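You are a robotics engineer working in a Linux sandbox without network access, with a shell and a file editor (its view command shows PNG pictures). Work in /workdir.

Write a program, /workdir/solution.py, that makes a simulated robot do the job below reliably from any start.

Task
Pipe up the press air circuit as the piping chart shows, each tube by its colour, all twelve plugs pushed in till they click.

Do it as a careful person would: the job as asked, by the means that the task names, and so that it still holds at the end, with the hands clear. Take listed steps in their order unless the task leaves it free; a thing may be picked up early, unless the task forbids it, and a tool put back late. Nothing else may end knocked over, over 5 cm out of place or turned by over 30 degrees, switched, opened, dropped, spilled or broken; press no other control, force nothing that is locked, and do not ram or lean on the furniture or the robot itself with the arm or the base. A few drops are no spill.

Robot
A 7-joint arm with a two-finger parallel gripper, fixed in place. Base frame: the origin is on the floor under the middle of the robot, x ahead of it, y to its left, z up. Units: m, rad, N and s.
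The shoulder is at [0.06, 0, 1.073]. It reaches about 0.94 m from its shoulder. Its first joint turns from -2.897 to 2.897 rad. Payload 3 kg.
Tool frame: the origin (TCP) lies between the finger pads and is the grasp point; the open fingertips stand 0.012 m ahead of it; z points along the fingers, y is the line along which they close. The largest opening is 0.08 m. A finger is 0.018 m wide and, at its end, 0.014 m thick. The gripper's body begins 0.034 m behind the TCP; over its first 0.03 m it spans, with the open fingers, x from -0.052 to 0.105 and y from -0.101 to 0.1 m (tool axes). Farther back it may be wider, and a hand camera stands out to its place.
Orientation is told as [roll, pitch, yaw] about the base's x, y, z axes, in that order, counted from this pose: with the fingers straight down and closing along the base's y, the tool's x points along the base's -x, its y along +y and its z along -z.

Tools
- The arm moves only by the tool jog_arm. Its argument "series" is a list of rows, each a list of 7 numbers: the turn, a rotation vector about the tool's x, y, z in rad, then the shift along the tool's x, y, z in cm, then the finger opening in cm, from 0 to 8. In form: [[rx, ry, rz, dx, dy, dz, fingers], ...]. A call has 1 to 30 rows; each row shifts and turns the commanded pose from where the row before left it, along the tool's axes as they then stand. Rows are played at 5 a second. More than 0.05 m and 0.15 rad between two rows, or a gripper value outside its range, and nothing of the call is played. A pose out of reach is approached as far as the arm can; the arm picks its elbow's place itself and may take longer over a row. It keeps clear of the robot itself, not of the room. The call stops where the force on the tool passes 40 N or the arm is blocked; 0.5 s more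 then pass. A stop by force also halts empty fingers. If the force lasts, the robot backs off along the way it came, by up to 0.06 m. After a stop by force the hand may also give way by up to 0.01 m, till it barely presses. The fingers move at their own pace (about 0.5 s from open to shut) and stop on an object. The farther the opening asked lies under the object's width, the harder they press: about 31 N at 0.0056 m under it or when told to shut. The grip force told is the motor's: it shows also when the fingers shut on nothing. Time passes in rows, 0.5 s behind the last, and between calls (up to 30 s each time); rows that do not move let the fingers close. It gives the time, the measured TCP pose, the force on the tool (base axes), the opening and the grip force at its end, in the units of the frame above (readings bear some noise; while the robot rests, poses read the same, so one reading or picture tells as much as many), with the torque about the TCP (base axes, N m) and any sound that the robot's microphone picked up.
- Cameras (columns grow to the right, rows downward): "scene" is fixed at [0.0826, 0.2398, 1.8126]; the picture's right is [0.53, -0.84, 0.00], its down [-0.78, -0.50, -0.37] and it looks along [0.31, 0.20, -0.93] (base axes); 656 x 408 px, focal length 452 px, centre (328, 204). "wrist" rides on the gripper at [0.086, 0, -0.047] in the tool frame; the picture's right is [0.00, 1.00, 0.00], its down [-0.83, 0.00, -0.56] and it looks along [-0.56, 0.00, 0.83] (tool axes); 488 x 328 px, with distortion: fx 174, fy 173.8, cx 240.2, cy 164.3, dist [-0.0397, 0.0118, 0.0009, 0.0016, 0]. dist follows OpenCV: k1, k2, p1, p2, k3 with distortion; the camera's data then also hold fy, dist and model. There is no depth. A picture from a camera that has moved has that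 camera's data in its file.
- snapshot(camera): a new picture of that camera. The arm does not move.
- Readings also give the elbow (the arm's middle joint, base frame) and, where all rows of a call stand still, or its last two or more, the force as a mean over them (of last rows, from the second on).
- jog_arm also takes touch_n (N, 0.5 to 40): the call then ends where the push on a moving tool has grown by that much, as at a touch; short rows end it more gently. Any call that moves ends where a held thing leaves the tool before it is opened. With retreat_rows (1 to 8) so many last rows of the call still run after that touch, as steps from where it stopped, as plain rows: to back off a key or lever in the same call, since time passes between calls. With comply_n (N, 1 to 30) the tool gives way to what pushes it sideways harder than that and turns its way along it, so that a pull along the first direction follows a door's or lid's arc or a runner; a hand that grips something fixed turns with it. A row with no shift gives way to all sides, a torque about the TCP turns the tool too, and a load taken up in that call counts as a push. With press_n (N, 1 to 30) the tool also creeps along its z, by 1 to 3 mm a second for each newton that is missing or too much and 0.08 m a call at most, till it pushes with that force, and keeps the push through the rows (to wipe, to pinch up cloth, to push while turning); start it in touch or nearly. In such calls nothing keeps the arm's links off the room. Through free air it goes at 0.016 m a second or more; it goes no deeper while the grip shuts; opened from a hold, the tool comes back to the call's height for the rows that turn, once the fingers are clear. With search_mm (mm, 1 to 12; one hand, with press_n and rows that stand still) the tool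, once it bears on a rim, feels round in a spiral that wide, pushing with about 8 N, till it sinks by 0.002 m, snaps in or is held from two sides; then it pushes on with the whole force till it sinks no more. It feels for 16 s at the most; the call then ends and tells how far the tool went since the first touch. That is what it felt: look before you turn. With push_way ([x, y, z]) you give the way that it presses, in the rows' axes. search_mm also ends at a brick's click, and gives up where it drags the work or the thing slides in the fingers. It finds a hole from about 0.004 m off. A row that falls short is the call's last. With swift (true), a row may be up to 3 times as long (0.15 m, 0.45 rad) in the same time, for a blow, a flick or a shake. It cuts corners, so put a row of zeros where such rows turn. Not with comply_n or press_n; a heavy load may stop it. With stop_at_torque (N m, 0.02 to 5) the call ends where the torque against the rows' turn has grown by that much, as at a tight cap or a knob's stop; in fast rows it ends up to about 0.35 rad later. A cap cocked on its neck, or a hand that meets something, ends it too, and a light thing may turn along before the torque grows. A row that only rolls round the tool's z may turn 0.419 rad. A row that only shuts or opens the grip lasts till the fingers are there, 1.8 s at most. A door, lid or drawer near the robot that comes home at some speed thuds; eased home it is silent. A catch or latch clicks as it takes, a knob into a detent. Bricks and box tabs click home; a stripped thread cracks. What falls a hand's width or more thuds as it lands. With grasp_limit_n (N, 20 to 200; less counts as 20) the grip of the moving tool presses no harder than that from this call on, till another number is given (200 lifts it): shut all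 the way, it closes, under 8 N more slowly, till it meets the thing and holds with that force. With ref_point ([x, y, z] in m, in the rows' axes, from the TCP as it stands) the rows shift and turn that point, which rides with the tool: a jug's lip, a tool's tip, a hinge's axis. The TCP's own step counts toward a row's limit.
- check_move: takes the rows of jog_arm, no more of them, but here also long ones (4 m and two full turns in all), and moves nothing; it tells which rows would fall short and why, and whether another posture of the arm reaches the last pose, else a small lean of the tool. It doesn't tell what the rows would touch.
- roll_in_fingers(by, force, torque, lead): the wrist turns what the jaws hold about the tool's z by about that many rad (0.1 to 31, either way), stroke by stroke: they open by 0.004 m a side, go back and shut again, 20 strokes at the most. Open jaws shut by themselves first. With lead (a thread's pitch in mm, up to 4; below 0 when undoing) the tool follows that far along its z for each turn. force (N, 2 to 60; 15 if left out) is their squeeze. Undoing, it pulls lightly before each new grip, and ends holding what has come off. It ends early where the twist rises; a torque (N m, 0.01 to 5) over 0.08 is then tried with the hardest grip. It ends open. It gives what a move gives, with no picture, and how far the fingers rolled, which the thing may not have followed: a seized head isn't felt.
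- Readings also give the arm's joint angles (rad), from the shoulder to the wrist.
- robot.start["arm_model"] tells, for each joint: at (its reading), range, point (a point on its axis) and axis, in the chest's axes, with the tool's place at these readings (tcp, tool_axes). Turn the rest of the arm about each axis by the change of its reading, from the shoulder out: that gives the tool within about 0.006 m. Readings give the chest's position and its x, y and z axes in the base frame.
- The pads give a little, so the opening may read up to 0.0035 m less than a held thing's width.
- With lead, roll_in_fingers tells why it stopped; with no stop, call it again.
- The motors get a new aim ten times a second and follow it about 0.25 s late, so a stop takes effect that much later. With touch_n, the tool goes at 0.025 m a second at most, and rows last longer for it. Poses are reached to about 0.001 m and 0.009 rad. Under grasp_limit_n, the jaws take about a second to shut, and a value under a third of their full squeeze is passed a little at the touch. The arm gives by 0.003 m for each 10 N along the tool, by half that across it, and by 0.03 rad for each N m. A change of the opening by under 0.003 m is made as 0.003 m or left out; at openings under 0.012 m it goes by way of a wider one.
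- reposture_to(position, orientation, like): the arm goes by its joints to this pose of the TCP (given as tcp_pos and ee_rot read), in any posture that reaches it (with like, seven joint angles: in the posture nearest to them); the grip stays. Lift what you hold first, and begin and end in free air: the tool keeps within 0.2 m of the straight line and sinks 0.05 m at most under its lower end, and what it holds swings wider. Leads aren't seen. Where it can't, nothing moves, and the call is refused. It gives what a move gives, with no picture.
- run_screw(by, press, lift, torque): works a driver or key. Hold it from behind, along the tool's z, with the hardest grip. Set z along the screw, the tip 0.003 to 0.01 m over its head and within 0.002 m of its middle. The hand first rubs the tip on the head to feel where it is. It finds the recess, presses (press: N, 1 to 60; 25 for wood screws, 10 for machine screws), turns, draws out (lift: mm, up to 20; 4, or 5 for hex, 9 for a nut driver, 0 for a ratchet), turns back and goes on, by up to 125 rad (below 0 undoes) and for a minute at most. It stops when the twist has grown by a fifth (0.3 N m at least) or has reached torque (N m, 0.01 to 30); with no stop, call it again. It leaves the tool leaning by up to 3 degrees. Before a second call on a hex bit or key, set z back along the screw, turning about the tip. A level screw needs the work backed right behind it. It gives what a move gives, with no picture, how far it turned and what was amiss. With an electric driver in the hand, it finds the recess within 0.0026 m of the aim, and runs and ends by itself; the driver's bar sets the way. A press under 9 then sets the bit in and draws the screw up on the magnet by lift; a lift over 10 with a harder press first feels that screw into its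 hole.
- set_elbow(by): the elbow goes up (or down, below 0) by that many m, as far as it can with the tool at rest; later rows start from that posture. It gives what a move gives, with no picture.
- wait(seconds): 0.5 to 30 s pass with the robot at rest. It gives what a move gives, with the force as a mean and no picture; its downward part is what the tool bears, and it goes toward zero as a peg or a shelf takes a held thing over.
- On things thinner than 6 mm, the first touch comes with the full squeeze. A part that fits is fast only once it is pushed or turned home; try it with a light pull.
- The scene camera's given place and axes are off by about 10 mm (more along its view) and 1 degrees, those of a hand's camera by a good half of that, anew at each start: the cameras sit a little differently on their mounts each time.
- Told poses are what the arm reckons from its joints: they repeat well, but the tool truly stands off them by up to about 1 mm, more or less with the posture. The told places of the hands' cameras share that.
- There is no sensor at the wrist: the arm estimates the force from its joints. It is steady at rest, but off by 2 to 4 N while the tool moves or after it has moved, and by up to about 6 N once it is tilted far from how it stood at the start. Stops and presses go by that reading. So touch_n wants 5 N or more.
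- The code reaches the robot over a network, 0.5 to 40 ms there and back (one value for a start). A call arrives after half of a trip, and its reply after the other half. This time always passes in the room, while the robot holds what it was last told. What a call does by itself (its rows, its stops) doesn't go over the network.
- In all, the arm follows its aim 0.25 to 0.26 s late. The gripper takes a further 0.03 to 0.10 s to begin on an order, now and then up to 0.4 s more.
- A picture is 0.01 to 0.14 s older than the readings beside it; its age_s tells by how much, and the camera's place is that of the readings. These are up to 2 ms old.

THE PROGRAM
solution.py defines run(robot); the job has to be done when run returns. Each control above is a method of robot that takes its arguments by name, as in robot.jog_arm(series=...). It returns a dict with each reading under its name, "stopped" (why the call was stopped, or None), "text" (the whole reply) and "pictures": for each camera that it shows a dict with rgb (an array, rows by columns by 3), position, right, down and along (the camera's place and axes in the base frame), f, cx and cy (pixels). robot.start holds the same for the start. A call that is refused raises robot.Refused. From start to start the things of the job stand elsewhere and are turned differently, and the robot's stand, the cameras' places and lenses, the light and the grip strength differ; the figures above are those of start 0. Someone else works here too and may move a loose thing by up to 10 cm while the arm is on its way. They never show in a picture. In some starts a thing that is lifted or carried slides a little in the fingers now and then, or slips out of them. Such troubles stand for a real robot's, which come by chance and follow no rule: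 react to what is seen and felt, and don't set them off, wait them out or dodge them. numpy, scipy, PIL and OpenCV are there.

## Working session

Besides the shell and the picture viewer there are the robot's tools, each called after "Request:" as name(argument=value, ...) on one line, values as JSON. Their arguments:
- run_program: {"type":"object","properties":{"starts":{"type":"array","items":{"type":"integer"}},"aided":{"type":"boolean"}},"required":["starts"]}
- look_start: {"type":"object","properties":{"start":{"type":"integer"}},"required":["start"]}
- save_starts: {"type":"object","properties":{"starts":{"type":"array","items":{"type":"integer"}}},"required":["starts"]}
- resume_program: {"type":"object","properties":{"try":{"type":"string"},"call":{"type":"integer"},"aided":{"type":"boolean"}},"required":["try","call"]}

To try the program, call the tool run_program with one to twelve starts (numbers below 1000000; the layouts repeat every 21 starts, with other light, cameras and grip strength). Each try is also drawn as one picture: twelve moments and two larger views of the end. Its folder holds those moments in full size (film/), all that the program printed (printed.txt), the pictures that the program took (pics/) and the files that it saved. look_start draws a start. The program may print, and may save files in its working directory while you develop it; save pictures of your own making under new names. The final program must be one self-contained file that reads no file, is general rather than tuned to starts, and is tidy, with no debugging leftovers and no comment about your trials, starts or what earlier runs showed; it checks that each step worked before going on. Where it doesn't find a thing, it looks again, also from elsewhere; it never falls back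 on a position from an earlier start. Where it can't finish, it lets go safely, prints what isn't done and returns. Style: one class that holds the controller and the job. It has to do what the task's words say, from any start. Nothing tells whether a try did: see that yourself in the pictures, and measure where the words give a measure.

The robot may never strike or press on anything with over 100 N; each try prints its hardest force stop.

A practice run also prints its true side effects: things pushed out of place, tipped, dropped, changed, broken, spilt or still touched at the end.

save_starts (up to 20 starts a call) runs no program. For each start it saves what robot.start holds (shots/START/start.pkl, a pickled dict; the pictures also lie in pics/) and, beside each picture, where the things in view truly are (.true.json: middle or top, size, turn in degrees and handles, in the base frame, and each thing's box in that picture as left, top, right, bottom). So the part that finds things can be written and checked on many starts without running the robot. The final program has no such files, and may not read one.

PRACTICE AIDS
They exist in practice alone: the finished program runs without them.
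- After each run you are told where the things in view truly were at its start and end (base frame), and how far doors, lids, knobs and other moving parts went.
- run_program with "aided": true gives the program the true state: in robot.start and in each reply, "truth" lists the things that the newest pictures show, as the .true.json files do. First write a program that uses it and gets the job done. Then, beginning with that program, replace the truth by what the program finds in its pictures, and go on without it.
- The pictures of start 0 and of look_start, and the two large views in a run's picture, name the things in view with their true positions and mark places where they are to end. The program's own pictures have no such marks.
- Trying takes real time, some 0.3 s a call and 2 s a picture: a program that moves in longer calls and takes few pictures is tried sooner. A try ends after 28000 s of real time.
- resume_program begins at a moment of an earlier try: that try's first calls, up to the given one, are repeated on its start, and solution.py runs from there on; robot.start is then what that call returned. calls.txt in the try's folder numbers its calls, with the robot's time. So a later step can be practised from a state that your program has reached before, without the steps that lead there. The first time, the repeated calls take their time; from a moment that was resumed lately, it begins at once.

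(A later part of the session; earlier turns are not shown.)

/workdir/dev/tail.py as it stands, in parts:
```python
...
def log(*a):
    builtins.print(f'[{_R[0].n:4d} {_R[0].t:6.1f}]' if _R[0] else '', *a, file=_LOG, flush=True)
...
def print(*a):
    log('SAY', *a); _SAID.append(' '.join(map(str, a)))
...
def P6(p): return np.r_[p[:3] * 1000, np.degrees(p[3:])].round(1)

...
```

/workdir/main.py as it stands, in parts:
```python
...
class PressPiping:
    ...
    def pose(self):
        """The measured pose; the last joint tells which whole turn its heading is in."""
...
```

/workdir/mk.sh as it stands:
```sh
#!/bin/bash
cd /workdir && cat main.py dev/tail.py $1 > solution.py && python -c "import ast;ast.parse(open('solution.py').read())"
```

View /workdir/v/b.png

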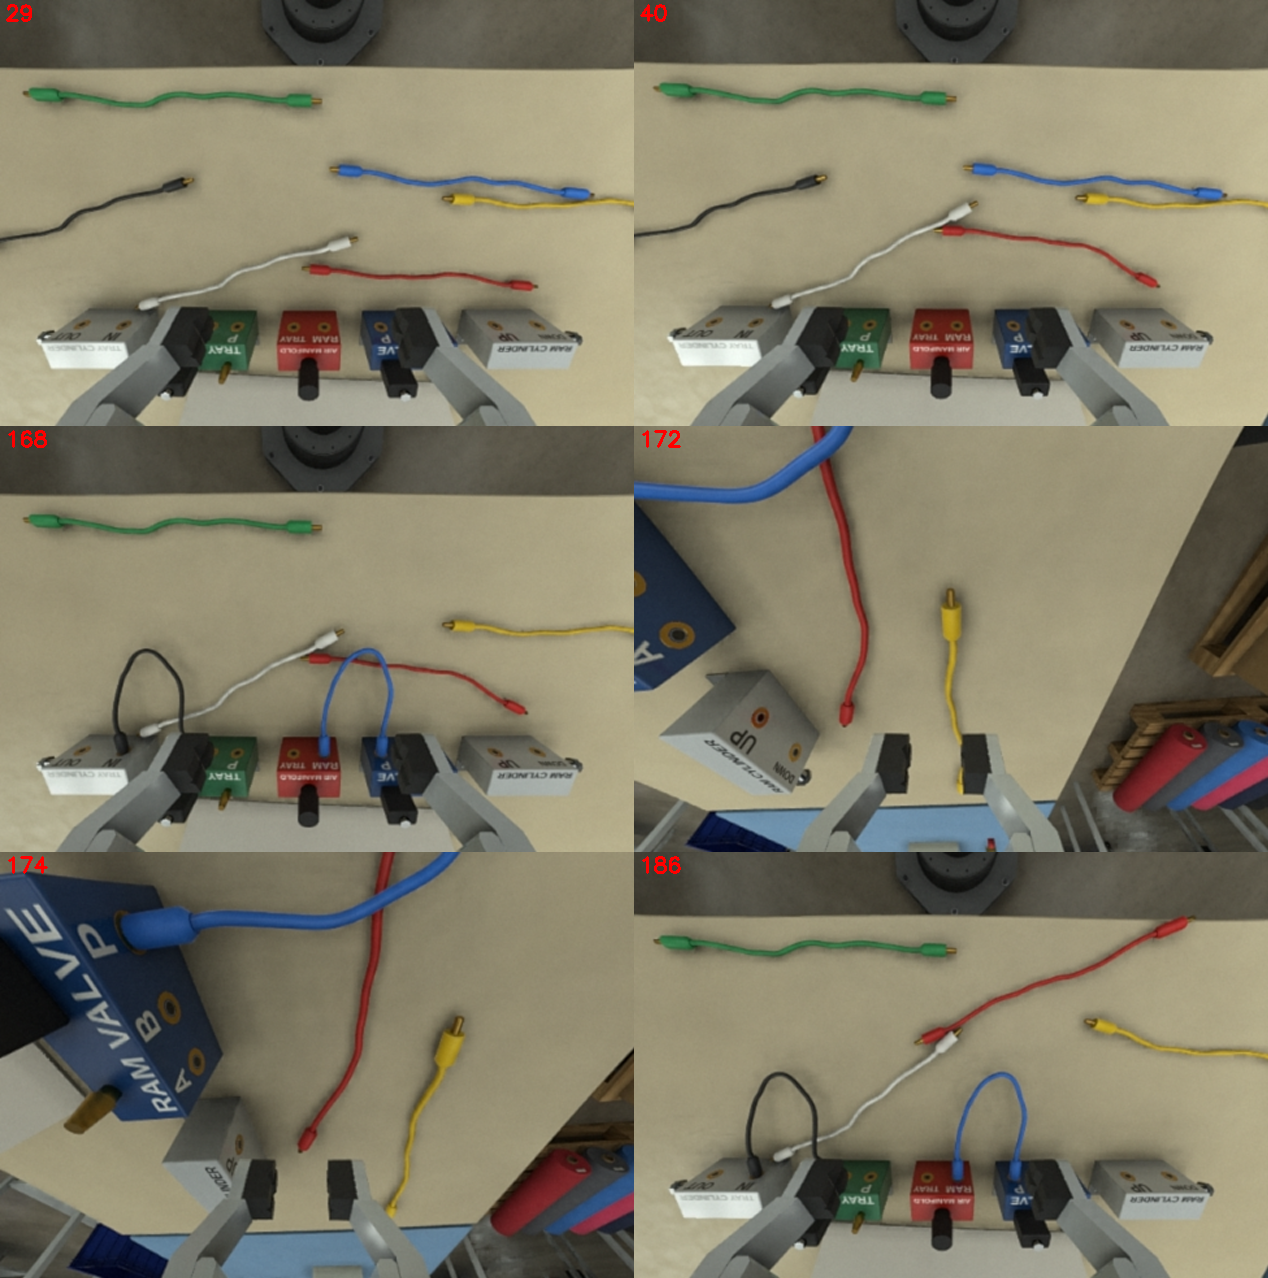

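```bash
cd /workdir && cat > dev/e4.py <<'E'
_Dev4 = Dev
class Watch(_Dev4):
    watching = False
    def shift(s, colour, kind, plans):
        s.watching = kind == 'relay'
        try: return super().shift(colour, kind, plans)
        finally: s.watching = False
    def play(s, poses, step=0.045, **o):
        if not (s.watching and s.opening == 0): return super().play(poses, step, **o)
        r = super().play(poses, step, **o)
        p = s.robot.snapshot(camera='scene')['pictures']['scene']['rgb']; w = s.robot.snapshot(camera='wrist')['pictures']['wrist']['rgb']
        cv2.imwrite(f'watch_{s.robot.n:04d}.png', np.hstack([p, np.pad(w, ((0, p.shape[0] - w.shape[0]), (0, 0), (0, 0)))])[..., ::-1])
        log('WATCH', [P6(q) for q in poses[:3]], P6(s.pose()), s.reading['gripper_width'], r)
        return r
Dev = Watch
E
./mk.sh dev/e4.py
```

```text
(no output)
```

Request:
run_program(starts=[791992])

```text
start 791992: the program ran to its end; ended at 781 s after 555 calls; force stops 0; side effects: none; picture: runs/038_start791992/film.png
truly, at the start (base frame, m): yellow air tube middle [0.216, 0.65, 0.744]; yellow plug middle [0.113, 0.763, 0.747], turned -139.0 degrees; yellow plug middle [0.32, 0.537, 0.747], turned 43.0 degrees; blue air tube middle [0.301, 0.525, 0.744]; blue plug middle [0.202, 0.643, 0.747], turned 40.0 degrees; blue plug middle [0.399, 0.407, 0.747], turned -141.0 degrees; red air tube middle [0.423, 0.596, 0.744]; red plug middle [0.325, 0.715, 0.747], turned -141.0 degrees; red plug middle [0.521, 0.479, 0.747], turned 40.0 degrees; green air tube middle [0.484, 0.203, 0.744]; green plug middle [0.378, 0.314, 0.747], turned 44.0 degrees; green plug middle [0.589, 0.091, 0.747], turned -138.0 degrees; black air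 tube middle [0.696, 0.196, 0.744]; black plug middle [0.561, 0.269, 0.747], turned 62.0 degrees; black plug middle [0.831, 0.122, 0.747], turned -119.0 degrees; white air tube middle [0.605, 0.409, 0.744]
truly, at the end (base frame, m): yellow air tube middle [0.375, 0.604, 0.769]; yellow plug middle [0.478, 0.612, 0.776], turned 116.0 degrees; yellow plug middle [0.389, 0.7, 0.776], turned 136.0 degrees; blue air tube middle [0.469, 0.505, 0.767]; blue plug middle [0.503, 0.587, 0.776], turned -37.0 degrees; blue plug middle [0.559, 0.531, 0.776], turned -67.0 degrees; red air tube middle [0.349, 0.634, 0.774]; red plug middle [0.452, 0.637, 0.776], turned -64.0 degrees; red plug middle [0.347, 0.743, 0.776], turned -44.0 degrees; green air tube middle [0.683, 0.31, 0.772]; green plug middle [0.669, 0.421, 0.776], turned -43.0 degrees; green plug middle [0.799, 0.29, 0.776], turned -72.0 degrees; black air tube middle [0.665, 0.31, 0.766]; black plug middle [0.694, 0.396, 0.776], turned -42.0 degrees; black plug middle [0.758, 0.333, 0.776], turned -135.0 degrees; white air tube middle [0.561, 0.415, 0.773]
seated 12 calls 555 t 781 cpu 32 drawing the red tube away from the blocks|laying the black tube where its plugs are free|laying the red tube where its plugs are free|laying the white tube where its plugs are free|laying the white tube where its plugs are free|all twelve plugs are home
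```

```bash
cd /workdir; ls runs/038_start791992 | grep -E "watch|map" | tr '\n' ' '; echo; grep -E "WATCH|SAY|LOCATE|MAP|WIDTH" runs/038_start791992/log.txt | cut -c1-420 | head -90
```

```text
map_0031.png map_0042.png map_0097.png map_0118.png map_0148.png map_0181.png map_0213.png map_0239.png map_0267.png map_0300.png map_0319.png map_0351.png map_0387.png map_0417.png map_0452.png map_0484.png map_0518.png watch_0222.png watch_0225.png watch_0228.png watch_0231.png watch_0248.png watch_0251.png watch_0254.png watch_0257.png 
[  31   42.0] MAP -0.327 {'red': (1, [(-72, 2, 264, 1.21), (-41, 323, 84, 1.19)]), 'yellow': (1, [(-158, 512, 90, 1.36), (-172, 184, 270, 1.34)]), 'blue': (1, [(-211, 38, 264, 1.3), (-179, 360, 84, 1.26)]), 'green': (1, [(-289, 3, 90, 1.34), (-298, -319, 270, 1.32)]), 'black': (1, [(-195, -156, 108, 1.27), (-102, -470, 288, 1.25)]), 'white': (1, [(-114, 53, 114, 1.28)])}
[  31   42.0] SAY drawing the red tube away from the blocks
[  42   65.0] MAP -0.327 {'red': (1, [(-128, 0, 270, 1.29), (-44, 309, 59, 1.21)]), 'yellow': (1, [(-158, 512, 90, 1.36), (-175, 184, 264, 1.34)]), 'blue': (1, [(-210, 39, 264, 1.27), (-179, 360, 84, 1.26)]), 'green': (1, [(-301, -320, 264, 1.31), (-289, 3, 90, 1.28)]), 'black': (1, [(-195, -156, 108, 1.27), (-103, -470, 288, 1.25)]), 'white': (1, [(-159, 34, 119, 1.26)])}
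[  65   98.0] SAY black plug clicked into tray cylinder IN
[  75  110.4] WIDTH 0.0051
[  97  137.5] MAP -0.327 {'red': (1, [(-130, 0, 264, 1.26), (-46, 309, 66, 1.21)]), 'yellow': (1, [(-158, 512, 90, 1.34), (-175, 184, 264, 1.31)]), 'blue': (1, [(-210, 39, 264, 1.29), (-179, 360, 84, 1.27)]), 'green': (1, [(-289, 3, 90, 1.34), (-298, -319, 270, 1.3)]), 'black': (1, [(-292, -149, 144, 1.29)]), 'white': (1, [(-158, 33, 119, 1.24)])}
[  97  137.5] SAY laying the black tube where its plugs are free
[ 101  144.2] LOCATE black [-229.31 -207.01    5.  ] [-229.14 -206.81    3.91]
[ 104  149.3] WIDTH 0.0051
[ 118  167.6] MAP -0.328 {'red': (1, [(-131, 0, 264, 1.25), (-46, 309, 66, 1.19)]), 'yellow': (1, [(-158, 512, 90, 1.34), (-175, 184, 264, 1.32)]), 'blue': (1, [(-210, 39, 264, 1.3), (-179, 360, 84, 1.26)]), 'green': (1, [(-299, -319, 270, 1.35), (-289, 3, 90, 1.32)]), 'black': (1, [(-258, -96, 126, 1.33)]), 'white': (1, [(-159, 33, 119, 1.23)])}
[ 140  198.9] SAY black plug clicked into tray valve B
[ 148  209.5] MAP -0.327 {'red': (1, [(-128, 0, 270, 1.25), (-46, 309, 66, 1.19)]), 'yellow': (1, [(-157, 512, 90, 1.35), (-174, 184, 264, 1.31)]), 'blue': (1, [(-210, 39, 264, 1.3), (-179, 360, 84, 1.27)]), 'green': (1, [(-298, -319, 270, 1.34), (-287, 2, 84, 1.32)]), 'white': (1, [(-159, 34, 119, 1.25)])}
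[ 171  243.3] SAY blue plug clicked into manifold RAM
[ 181  256.0] MAP -0.327 {'red': (1, [(-130, 0, 264, 1.27), (-44, 308, 59, 1.2)]), 'yellow': (1, [(-158, 512, 90, 1.35), (-175, 183, 264, 1.32)]), 'blue': (1, [(-278, 160, 138, 1.33)]), 'green': (1, [(-288, 2, 84, 1.35), (-298, -319, 270, 1.33)]), 'white': (1, [(-159, 33, 119, 1.26)])}
[ 205  290.0] SAY blue plug clicked into ram valve P
[ 213  301.3] MAP -0.327 {'red': (1, [(-130, 0, 264, 1.25), (-44, 309, 59, 1.18)]), 'yellow': (1, [(-175, 184, 264, 1.37), (-158, 512, 90, 1.37)]), 'green': (1, [(-288, 2, 84, 1.38), (-299, -319, 270, 1.32)]), 'white': (1, [(-158, 33, 119, 1.25)])}
[ 213  301.3] SAY laying the red tube where its plugs are free
[ 217  308.2] LOCATE red [-112.07  155.78    5.  ] [-111.82  155.75    4.02]
[ 222  313.4] WATCH [array([-111.8,  155.7,   12.6,   83.2,    0. ,    0. ]), array([-111.8,  155.7,   12.6,   83.2,    0. ,    0. ]), array([-111.8,  155.7,   12.6,   83.2,    0. ,    0. ])] [-111.6  155.4   12.5   83.1    0.1   -0.1] 0.0051 None
[ 222  313.4] WIDTH 0.0051
[ 225  316.1] WATCH [array([-111.6,  155.4,   20.4,   83.1,    0.1,   -0.1]), array([-200. ,  155.4,   20.4,   83.1,    0.1,   -0.1])] [-200.5  155.4   21.1   83.2   -0.2    0.4] 0.0051 None
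[ 228  319.4] WATCH [array([-200. ,  155.4,  147.2,   83.1,    0.1,   -0.1]), array([-237. ,   60. ,  147.2,  109.5,    0. ,    0. ]), array([-237. ,   60. ,   34.8,  109.5,    0. ,    0. ])] [-237.4   59.7   33.6  109.3    0.1   -0.2] 0.0051 None
[ 231  322.0] WATCH [array([-237. ,   60. ,   33.6,  109.5,    0. ,    0. ]), array([-237. ,   60. ,   31.1,  109.5,    0. ,    0. ]), array([-237. ,   60. ,   28.6,  109.5,    0. ,    0. ])] [-236.5   60.2   15.   109.7    0.1   -0.2] 0.0051 None
[ 239  334.3] MAP -0.327 {'red': (1, [(-305, 210, 114, 1.37), (-163, -80, 300, 1.28)]), 'yellow': (1, [(-204, 186, 258, 1.37), (-156, 511, 84, 1.32)]), 'green': (1, [(-287, 1, 84, 1.37), (-298, -319, 270, 1.36)]), 'white': (1, [])}
[ 239  334.3] SAY laying the white tube where its plugs are free
[ 243  340.6] LOCATE white [-114.97  -96.53    5.  ] [-115.04  -96.59    4.72]
[ 248  345.9] WATCH [array([-115. ,  -96.6,   12.6,  -53.6,    0. ,    0. ]), array([-115. ,  -96.6,   12.6,  -53.6,    0. ,    0. ]), array([-115. ,  -96.6,   12.6,  -53.6,    0. ,    0. ])] [-115.3  -96.8   12.3  -53.6   -0.1   -0.2] 0.0051 None
[ 248  345.9] WIDTH 0.0051
[ 251  348.5] WATCH [array([-115.3,  -96.8,   20.3,  -53.6,   -0.1,   -0.2]), array([-200. ,  -96.8,   20.3,  -53.6,   -0.1,   -0.2])] [-199.7  -96.5   20.5  -53.6   -0.1   -0.2] 0.0051 None
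[ 254  351.9] WATCH [array([-200. ,  -96.8,  132.2,  -53.6,   -0.1,   -0.2]), array([-197. , -260. ,  132.2,  -83.9,    0. ,    0. ]), array([-197. , -260. ,   34.8,  -83.9,    0. ,    0. ])] [-198.  -260.2   33.9  -84.    -0.1    0.1] 0.0051 None
[ 257  354.5] WATCH [array([-197. , -260. ,   33.9,  -83.9,    0. ,    0. ]), array([-197. , -260. ,   31.4,  -83.9,    0. ,    0. ]), array([-197. , -260. ,   28.9,  -83.9,    0. ,    0. ])] [-196.6 -260.3   15.   -83.9   -0.1    0.1] 0.0051 None
[ 267  371.3] MAP -0.327 {'red': (1, [(-318, 211, 108, 1.34), (-218, -97, 288, 1.28)]), 'yellow': (1, [(-204, 187, 258, 1.35), (-156, 511, 84, 1.3)]), 'green': (1, [(-288, 1, 84, 1.32), (-299, -319, 270, 1.28)]), 'white': (1, [(-158, -446, 282, 1.26), (-202, -127, 96, 1.19)])}
[ 290  409.6] SAY white plug clicked into tray valve P
[ 300  421.7] MAP -0.327 {'red': (1, [(-317, 211, 102, 1.36), (-218, -97, 288, 1.27)]), 'yellow': (1, [(-204, 187, 258, 1.35), (-156, 511, 84, 1.35)]), 'green': (1, [(-289, 3, 90, 1.34), (-298, -319, 270, 1.3)]), 'white': (1, [(-266, 54, 132, 1.29)])}
[ 300  421.7] SAY laying the white tube where its plugs are free
[ 304  427.6] LOCATE white [-208.21   -4.94    5.  ] [-208.65   -5.41   14.13]
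[ 307  432.9] WIDTH 0.0051
[ 319  450.6] MAP -0.327 {'red': (1, [(-317, 211, 102, 1.35), (-218, -97, 288, 1.29)]), 'yellow': (1, [(-204, 187, 258, 1.36), (-155, 512, 84, 1.31)]), 'green': (1, [(-299, -319, 270, 1.35), (-287, 2, 84, 1.34)]), 'white': (1, [(-238, 81, 119, 1.25)])}
[ 343  483.0] SAY white plug clicked into manifold TRAY
[ 351  493.8] MAP -0.327 {'red': (1, [(-317, 211, 102, 1.37), (-218, -97, 288, 1.28)]), 'yellow': (1, [(-204, 187, 258, 1.36), (-156, 511, 84, 1.32)]), 'green': (1, [(-299, -318, 270, 1.34), (-289, 3, 90, 1.32)])}
[ 377  535.0] SAY yellow plug clicked into ram valve B
[ 387  547.1] MAP -0.327 {'red': (1, [(-317, 211, 102, 1.36), (-218, -96, 288, 1.28)]), 'yellow': (1, [(-281, 270, 144, 1.31)]), 'green': (1, [(-298, -319, 270, 1.35), (-287, 1, 84, 1.29)])}
[ 409  579.1] SAY yellow plug clicked into ram cylinder UP
[ 417  590.0] MAP -0.327 {'red': (1, [(-317, 211, 102, 1.37), (-218, -96, 288, 1.29)]), 'green': (1, [(-298, -319, 270, 1.38), (-287, 2, 84, 1.33)])}
[ 442  624.8] SAY green plug clicked into tray cylinder OUT
[ 452  637.0] MAP -0.327 {'red': (1, [(-311, 212, 108, 1.37), (-209, -95, 288, 1.27)]), 'green': (1, [(-281, -181, 138, 1.29)])}
[ 476  671.6] SAY green plug clicked into tray valve A
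[ 484  681.9] MAP -0.327 {'red': (1, [(-311, 212, 108, 1.37), (-209, -95, 288, 1.27)])}
[ 508  719.0] SAY red plug clicked into ram valve A
[ 518  731.5] MAP -0.327 {'red': (1, [(-279, 307, 138, 1.27)])}
[ 542  766.1] SAY red plug clicked into ram cylinder DOWN
[ 555  781.2] SAY all twelve plugs are home
```

```bash
cd /workdir && cat > solution.py <<'E'
import cv2, numpy as np
def run(robot):
    print(robot.start['tcp_pos'], robot.start['ee_rot'], robot.start['gripper_width'], robot.start.get('heard'))
    p = robot.snapshot(camera='scene')['pictures']['scene']['rgb']; w = robot.snapshot(camera='wrist')['pictures']['wrist']['rgb']
    cv2.imwrite('both.png', np.hstack([p, np.pad(w, ((0, p.shape[0] - w.shape[0]), (0, 0), (0, 0)))])[..., ::-1])
E
python - <<'E'
import cv2,numpy as np,glob
fs=sorted(glob.glob('/workdir/runs/038_start791992/watch_*.png'))
ims=[]
for f in fs:
    i=cv2.imread(f)[:, 120:]; i=i.copy(); cv2.putText(i,f[-8:-4],(5,20),0,0.7,(0,0,255),2); ims.append(i)
out=np.hstack([np.vstack(ims[:4]),np.vstack(ims[4:])])
cv2.imwrite('/workdir/v/a.png',cv2.resize(out,None,fx=0.8,fy=0.8,interpolation=cv2.INTER_AREA))
E
```

```text
(no output)
```

Request:
resume_program(try="037_start791992", call=263)

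```text
start 791992: the program ran to its end; ended at 387 s after 2 calls; force stops 0; side effects: white tube is still touched; picture: runs/039_start791992/film.png
truly, at the start (base frame, m): yellow air tube middle [0.216, 0.65, 0.744]; yellow plug middle [0.113, 0.763, 0.747], turned -139.0 degrees; yellow plug middle [0.32, 0.537, 0.747], turned 43.0 degrees; blue air tube middle [0.301, 0.525, 0.744]; blue plug middle [0.202, 0.643, 0.747], turned 40.0 degrees; blue plug middle [0.399, 0.407, 0.747], turned -141.0 degrees; red air tube middle [0.423, 0.596, 0.744]; red plug middle [0.325, 0.715, 0.747], turned -141.0 degrees; red plug middle [0.521, 0.479, 0.747], turned 40.0 degrees; green air tube middle [0.484, 0.203, 0.744]; green plug middle [0.378, 0.314, 0.747], turned 44.0 degrees; green plug middle [0.589, 0.091, 0.747], turned -138.0 degrees; black air tube middle [0.696, 0.196, 0.744]; black plug middle [0.561, 0.269, 0.747], turned 62.0 degrees; black plug middle [0.831, 0.122, 0.747], turned -119.0 degrees; white air tube middle [0.605, 0.409, 0.744]
truly, at the end (base frame, m): yellow air tube middle [0.375, 0.604, 0.767]; yellow plug middle [0.478, 0.612, 0.776], turned 108.0 degrees; yellow plug middle [0.389, 0.701, 0.775], turned 148.0 degrees; blue air tube middle [0.469, 0.505, 0.77]; blue plug middle [0.503, 0.587, 0.776], turned -51.0 degrees; blue plug middle [0.558, 0.531, 0.776], turned -120.0 degrees; red air tube middle [0.294, 0.387, 0.747]; red plug middle [0.43, 0.314, 0.747], turned -117.0 degrees; green air tube middle [0.484, 0.203, 0.744]; green plug middle [0.378, 0.314, 0.747], turned 44.0 degrees; green plug middle [0.589, 0.091, 0.747], turned -138.0 degrees; black air tube middle [0.664, 0.31, 0.769];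 black plug middle [0.694, 0.395, 0.776], turned -46.0 degrees; black plug middle [0.757, 0.332, 0.776], turned -112.0 degrees; white air tube middle [0.539, 0.336, 0.748]; white plug middle [0.386, 0.348, 0.747], turned -91.0 degrees
[0.4872, 0.3324, 0.7607] [0.003, 0.002, 0.021] 0.0051 None
```

Request:
resume_program(try="037_start791992", call=264)

```text
start 791992: the program ran to its end; ended at 390 s after 2 calls; force stops 0; side effects: red tube a on the floor; red tube b on the floor; white tube is still touched; picture: runs/040_start791992/film.png
truly, at the start (base frame, m): yellow air tube middle [0.216, 0.65, 0.744]; yellow plug middle [0.113, 0.763, 0.747], turned -139.0 degrees; yellow plug middle [0.32, 0.537, 0.747], turned 43.0 degrees; blue air tube middle [0.301, 0.525, 0.744]; blue plug middle [0.202, 0.643, 0.747], turned 40.0 degrees; blue plug middle [0.399, 0.407, 0.747], turned -141.0 degrees; red air tube middle [0.423, 0.596, 0.744]; red plug middle [0.325, 0.715, 0.747], turned -141.0 degrees; red plug middle [0.521, 0.479, 0.747], turned 40.0 degrees; green air tube middle [0.484, 0.203, 0.744]; green plug middle [0.378, 0.314, 0.747], turned 44.0 degrees; green plug middle [0.589, 0.091, 0.747], turned -138.0 degrees; black air tube middle [0.696, 0.196, 0.744]; black plug middle [0.561, 0.269, 0.747], turned 62.0 degrees; black plug middle [0.831, 0.122, 0.747], turned -119.0 degrees; white air tube middle [0.605, 0.409, 0.744]
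truly, at the end (base frame, m): yellow air tube middle [0.375, 0.604, 0.767]; yellow plug middle [0.478, 0.612, 0.776], turned 108.0 degrees; yellow plug middle [0.389, 0.701, 0.775], turned 148.0 degrees; blue air tube middle [0.469, 0.505, 0.77]; blue plug middle [0.503, 0.587, 0.776], turned -51.0 degrees; blue plug middle [0.558, 0.531, 0.776], turned -120.0 degrees; red air tube middle [0.212, 0.214, 0.005]; green air tube middle [0.483, 0.202, 0.744]; green plug middle [0.375, 0.311, 0.747], turned 46.0 degrees; green plug middle [0.589, 0.091, 0.747], turned -137.0 degrees; black air tube middle [0.667, 0.31, 0.761]; black plug middle [0.694, 0.395, 0.776], turned -44.0 degrees; black plug middle [0.757, 0.332, 0.776], turned -113.0 degrees; white air tube middle [0.596, 0.253, 0.759]; white plug middle [0.483, 0.283, 0.748], turned -136.0 degrees; white plug middle [0.611, 0.338, 0.75], turned -141.0 degrees
[0.5677, 0.2284, 0.7756] [0.002, -0.003, -0.649] 0.0051 thud, thud, thud
```

Request:
resume_program(try="037_start791992", call=266)

```text
start 791992: the program ran to its end; ended at 394 s after 2 calls; force stops 0; side effects: red tube a on the floor; red tube b on the floor; white tube is still touched; picture: runs/041_start791992/film.png
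truly, at the start (base frame, m): yellow air tube middle [0.216, 0.65, 0.744]; yellow plug middle [0.113, 0.763, 0.747], turned -139.0 degrees; yellow plug middle [0.32, 0.537, 0.747], turned 43.0 degrees; blue air tube middle [0.301, 0.525, 0.744]; blue plug middle [0.202, 0.643, 0.747], turned 40.0 degrees; blue plug middle [0.399, 0.407, 0.747], turned -141.0 degrees; red air tube middle [0.423, 0.596, 0.744]; red plug middle [0.325, 0.715, 0.747], turned -141.0 degrees; red plug middle [0.521, 0.479, 0.747], turned 40.0 degrees; green air tube middle [0.484, 0.203, 0.744]; green plug middle [0.378, 0.314, 0.747], turned 44.0 degrees; green plug middle [0.589, 0.091, 0.747], turned -138.0 degrees; black air tube middle [0.696, 0.196, 0.744]; black plug middle [0.561, 0.269, 0.747], turned 62.0 degrees; black plug middle [0.831, 0.122, 0.747], turned -119.0 degrees; white air tube middle [0.605, 0.409, 0.744]
truly, at the end (base frame, m): yellow air tube middle [0.375, 0.604, 0.767]; yellow plug middle [0.478, 0.612, 0.776], turned 108.0 degrees; yellow plug middle [0.389, 0.701, 0.775], turned 148.0 degrees; blue air tube middle [0.469, 0.505, 0.77]; blue plug middle [0.503, 0.587, 0.776], turned -51.0 degrees; blue plug middle [0.558, 0.531, 0.776], turned -120.0 degrees; red air tube middle [0.212, 0.214, 0.005]; green air tube middle [0.482, 0.2, 0.744]; green plug middle [0.375, 0.31, 0.747], turned 43.0 degrees; green plug middle [0.589, 0.091, 0.747], turned -136.0 degrees; black air tube middle [0.666, 0.311, 0.761]; black plug middle [0.694, 0.395, 0.776], turned -42.0 degrees; black plug middle [0.757, 0.332, 0.776], turned -116.0 degrees; white air tube middle [0.593, 0.265, 0.754]; white plug middle [0.461, 0.231, 0.75], turned -87.0 degrees; white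 plug middle [0.651, 0.382, 0.778], turned 165.0 degrees
[0.5669, 0.2289, 0.7557] [-0.007, 0.002, -0.658] 0.0222 None
```

View /workdir/v/a.png

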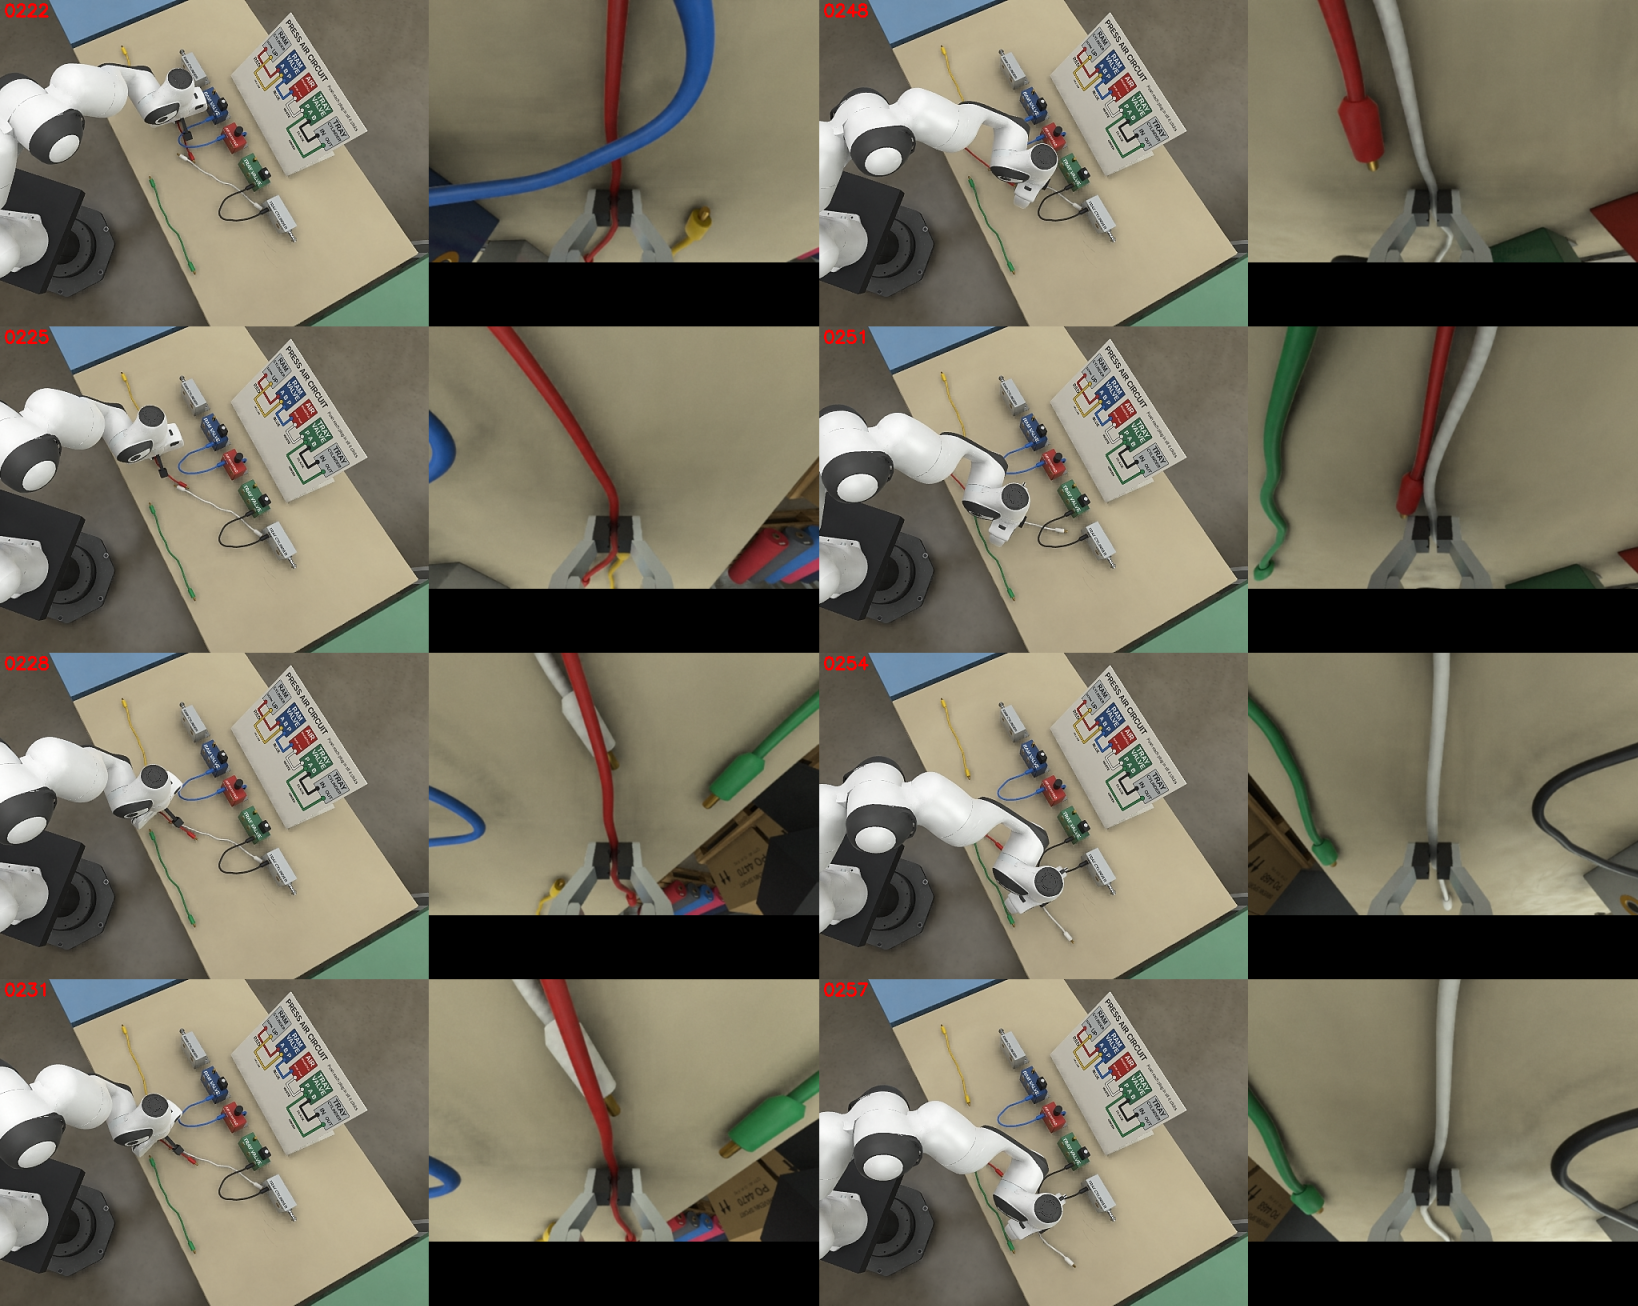

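```bash
cd /workdir && python - <<'E'
import cv2,numpy as np
ims=[cv2.imread(f'runs/{r}_start791992/both.png') for r in ('039','040','041')]
cv2.imwrite('v/a.png',np.vstack(ims))
E
```

```text
(no output)
```

View /workdir/v/a.png

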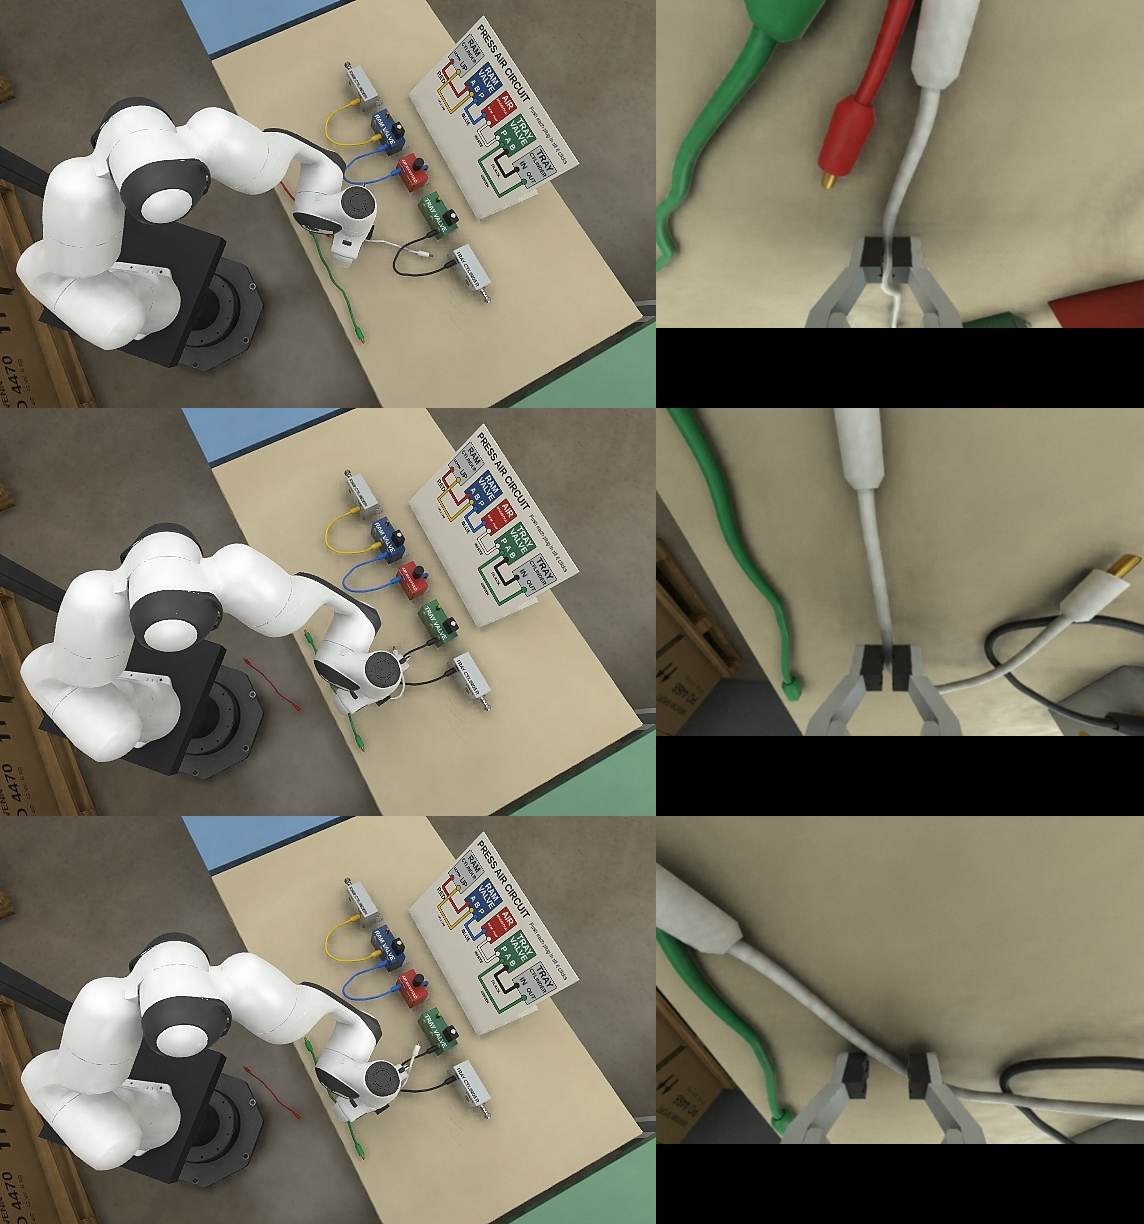

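```bash
cd /workdir && cat > dev/relays.py <<'E'
import glob,re,sys,numpy as np
num=lambda s:[float(x) for x in re.findall(r'-?\d+\.?\d*',s)]
for f in sorted(sum([glob.glob(f'runs/{p}*/log.txt') for p in sys.argv[1:]],[])):
    L=open(f).read().split('\n'); last=None; clicks={}
    for i,l in enumerate(L):
        if ' MAP ' in l:
            try: last=eval(l[l.index('{'):])
            except Exception: last=None
        m=re.search(r'SAY (\w+) plug clicked',l)
        if m: clicks[m[1]]=clicks.get(m[1],0)+1
        m=re.search(r'SAY laying the (\w+)',l)
        if m and not clicks.get(m[1]):
            c=m[1]; lows=[]; after=None; say=''
            for k in L[i+1:]:
                if 'LOWER' in k: lows.append(num(k.split('LOWER')[1])[:4])
                if 'SAY' in k: say+=k.split('SAY')[1]
                if ' MAP ' in k: after=eval(k[k.index('{'):]); break
            g=lambda d:[p[:3] for p in d[c][1]] if d and c in d else None
            a=g(after); ang=None
            if a and len(a)==2: ang=round(np.degrees(np.arctan2(a[0][1]-a[1][1],a[0][0]-a[1][0]))%180)
            print(f[5:-8],l[1:5],c,'loops',sum(v==2 for v in clicks.values()),g(last),[[round(x) for x in (q[0],q[1],q[3])] for q in lows],'->',a,ang,say)
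E
python dev/relays.py 01 02 03 | cut -c1-260
```

```text
015_start0  355 blue loops 5 [(-200, 1, 252), (-60, 291, 54)] [[-152, 121, 80], [-190, 150, 105]] -> [(-161, 23, 282), (-246, 334, 102)] 105 
015_start8  308 blue loops 4 [(-177, 490, 108), (-72, 188, 288)] [[-129, 342, -62], [-245, 300, -59]] -> [(-138, 164, 306), (-343, 423, 126)] 128 
015_start8  395 red loops 5 [(-183, -15, 252)] [[-135, 130, 61], [-227, 150, 75]] -> [(-173, 310, 72), (-265, 0, 252)] 73 
018_start10  308 blue loops 4 [(-102, 293, 84), (-158, -25, 258)] [[-152, 7, 79], [-237, 0, 89]] -> [(-246, -33, 258), (-107, 251, 54)] 64 
018_start10  382 red loops 5 [(-217, 80, 246), (-79, 374, 66)] [[-164, 184, 72], [-196, 180, 86]] -> [(-193, 63, 270), (-207, 387, 90)] 92 
018_start9  390 blue loops 5 [(-212, 78, 234)] [[-152, 181, 49], [-196, 180, 96]] -> [(-216, 382, 96), (-170, 63, 276)] 98 
019_start15  394 red loops 5 [(-166, -57, 246), (-46, 236, 78)] [[-128, 22, 63], [-218, 20, 85]] -> [(-221, -70, 270), (-194, 250, 84)] 85 
019_start16  391 red loops 5 [(-150, 78, 258), (-46, 376, 72)] [[-131, 147, 69], [-198, 180, 76]] -> [(-211, 110, 264), (-143, 426, 72)] 78 
019_start17  382 black loops 5 [(-126, -148, 96), (-85, -472, 282)] [[-112, -310, 103], [-177, -260, 107]] -> [(-116, -412, 294), (-231, -109, 108)] 111 
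019_start18  423 red loops 5 [(-181, 63, 239), (-34, 354, 66)] [[-135, 142, 62], [-198, 160, 77]] -> [(-171, 392, 84), (-216, 71, 264)] 82 
019_start19  303 red loops 4 [(-124, 0, 270)] [[-115, 120, -92], [-217, 140, -93]] -> [(-207, 19, 270), (-217, 343, 90)] 92 
019_start19  385 white loops 5 [(-154, 36, 119)] [[-125, -24, 111], [-197, -80, 72]] -> [(-192, -334, 276), (-183, -14, 84)] 88 
020_start23  380 white loops 4 [(-64, -322, 324), (-312, -111, 138)] [[-309, -119, 107]] -> [(-311, -113, 138), (-64, -323, 324)] 140  the fingers missed the white tube; looking again
020_start37  375 red loops 5 [(-166, 85, 252)] [[-133, 164, 63], [-197, 200, 87]] -> [(-203, 115, 258), (-128, 431, 72)] 77 
020_start39  411 red loops 5 [(-191, 74, 246), (-33, 342, 59)] [[-144, 155, 60], [-197, 160, 78]] -> [(-216, 67, 264), (-169, 388, 84)] 82 
021_start39  367 red loops 5 [(-181, 71, 246), (-33, 350, 66)] [[-140, 153, 62], [-198, 160, 79]] -> [(-215, 70, 264), (-177, 392, 84)] 83 
022_start5  519 black loops 4 [] [[-193, -234, 7], [-197, -240, 84]] -> [(-205, -401, 264), (-193, -76, 90)] 88 
022_start8  499 green loops 5 [(-168, -42, 119)] [[-132, -127, 116], [-217, -100, 86]] -> [(-214, -330, 270), (-226, -6, 90)] 92 
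023_start4    8 yellow loops 0 [(-69, 350, 66)] [[-110, 167, -43], [-113, 156, -22]] -> [(-76, 332, 54)] None 
023_start4   27 yellow loops 0 [(-76, 332, 54)] [[-139, 188, -71], [-144, 171, -26]] -> [(-81, 303, 48)] None 
023_start4  118 white loops 1 [(-158, 8, 102), (-73, -304, 288)] [[-136, -64, -67], [-217, -60, -82]] -> [(-231, 15, 96), (-177, -302, 276)] 100 
023_start4  278 yellow loops 3 [(-81, 303, 48)] [[-156, 234, 63], [-176, 190, 149]] -> [(-257, 291, 132)] None 
024_start1  602 white loops 4 [(-47, -217, 0)] [[-185, -213, -2], [-217, -220, -101]] -> [(-217, -343, 270), (-191, -24, 84)] 85 
024_start10  503 red loops 3 [(-201, 99, 246), (-38, 381, 59)] [[-160, 183, 59], [-196, 200, 78]] -> [(-217, 109, 258), (-158, 427, 78)] 79 
024_start10  845 white loops 4 [(-14, -306, 342), (-321, -192, 156)] [[-122, -282, -16], [-216, -60, -74]] -> [(-189, -157, 288)] None 
024_start5  577 black loops 5 [(-145, 37, 96), (-112, -283, 276)] [[-129, -142, 76], [-197, -160, 82]] -> [(-166, -301, 282), (-225, 18, 102)] 100 
024_start6  476 blue loops 5 [(-137, 285, 102), (-83, -27, 282)] [[-114, 125, 115], [-197, 140, 105]] -> [(-266, 288, 114), (-130, -4, 294)] 115 
025_start1    8 yellow loops 0 [(-71, 351, 72)] [[-119, 267, 63], [-189, 200, 142]] -> [(-251, 293, 119)] None 
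026_start3    8 black loops 0 [(-81, -45, 59)] [[-128, -115, 52], [-194, -163, 126]] -> [(-250, -96, 119)] None 
027_start10    8 black loops 0 [(-125, -37, 84)] [[-139, -91, 69], [-222, -182, 138]] -> [(-294, -146, 150)] None 
028_start10  488 red loops 5 [(-201, 94, 246), (-55, 385, 59)] [[-164, 190, 62], [-196, 200, 89]] -> [(-190, 99, 264), (-186, 422, 84)] 89 
028_start15  716 red loops 5 [(-129, 250, 84), (-163, -71, 258)] [[-145, 131, 93], [-217, 140, 98]] -> [(-241, 256, 96), (-173, -60, 282)] 102 
029_start46  329 white loops 4 [(-185, 4, 108), (-89, -304, 288)] [[-149, -125, -73], [-217, -140, -80]] -> [(-227, -4, 90), (-175, -323, 282)] 99 
029_start46  412 black loops 5 [(-165, 64, 90), (-118, -255, 288)] [[-168, -12, 86], [-217, -60, 76]] -> [(-204, 12, 84), (-256, -307, 258)] 81 
029_start47  262 red loops 3 [(-161, 436, 102), (-50, 132, 300)] [[-123, 277, 118], [-198, 140, 87]] -> [(-218, 314, 108), (-99, 34, 312)] 113 
029_start47  421 black loops 5 [(-112, -282, 276), (-143, 39, 90)] [[-130, -138, 79], [-198, -140, 85]] -> [(-233, 32, 102), (-161, -281, 282)] 103 
029_start48  397 blue loops 5 [(-138, 286, 102), (-82, -30, 282)] [[-116, 128, 113], [-197, 140, 103]] -> [(-128, -8, 294), (-262, 286, 114)] 115 
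029_start50  395 blue loops 5 [(-174, 490, 108), (-104, 171, 282)] [[-135, 335, -66], [-217, 280, -67]] -> [(-124, 141, 306), (-303, 414, 119)] 123 
029_start52  358 red loops 5 [(-198, 88, 246), (-56, 380, 59)] [[-161, 193, 58], [-197, 200, 73]] -> [(-214, 91, 258), (-149, 409, 78)] 78 
030_start15  578 red loops 5 [(-161, -58, 252), (-44, 240, 72)] [[-132, 17, 65], [-217, 20, 86]] -> [(-184, 260, 72), (-217, -60, 270)] 84 
030_start19  397 red loops 4 [(-127, 0, 270)] [[-115, 140, 78], [-217, 160, 78]] -> [(-246, 23, 258), (-183, 341, 84)] 79 
030_start19  478 white loops 5 [(-158, 34, 119)] [[-128, -25, 112], [-197, -80, 72]] -> [(-183, -14, 84), (-191, -334, 276)] 89 
032_start123456  379 red loops 5 [(-187, 75, 246), (-33, 348, 59)] [[-140, 159, 62], [-198, 160, 80]] -> [(-216, 66, 264), (-167, 385, 84)] 81 
032_start90210  425 red loops 5 [(-159, -75, 264), (-129, 246, 84)] [[-144, 140, 86], [-217, 140, 90]] -> [(-212, -78, 270), (-211, 246, 90)] 90 
033_start90210   18 red loops 0 [(-158, -75, 264), (-129, 246, 84)] [[-140, 22, 84], [-198, 0, 89]] -> [(-185, 222, 84), (-190, -100, 270)] 89 
035_start90210   17 red loops 0 [(-161, -72, 258)] [[-128, 141, 86], [-217, 140, 94]] -> [(-218, 246, 90), (-194, -76, 276)] 94 
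036_start42   96 green loops 1 [(-160, -301, 264), (-101, 16, 78)] [[-140, -144, 84], [-257, -220, 94]] -> [(-292, -60, 102), (-217, -374, 282)] 103 
036_start47  322 red loops 4 [(-63, 130, 300), (-160, 437, 96)] [[-132, 283, 115], [-197, 140, 86]] -> [(-198, 296, 90), (-198, -26, 270)] 90 
036_start48  107 blue loops 1 [(-138, 286, 102), (-82, -32, 282)] [[-114, 125, 115], [-177, 180, 93]] -> [(-211, 24, 258), (-151, 341, 84)] 79 
036_start52  390 red loops 5 [(-186, 89, 246), (-46, 380, 59)] [[-157, 180, 69], [-217, 180, 84]] -> [(-219, 83, 264), (-183, 404, 84)] 84 
038_start791992  213 red loops 2 [(-130, 0, 264), (-44, 309, 59)] [[-112, 156, 83], [-237, 60, 110]] -> [(-305, 210, 114), (-163, -80, 300)] 116 
038_start791992  239 white loops 2 [] [[-115, -97, -54], [-197, -260, -84]] -> [(-158, -446, 282), (-202, -127, 96)] 98 
```

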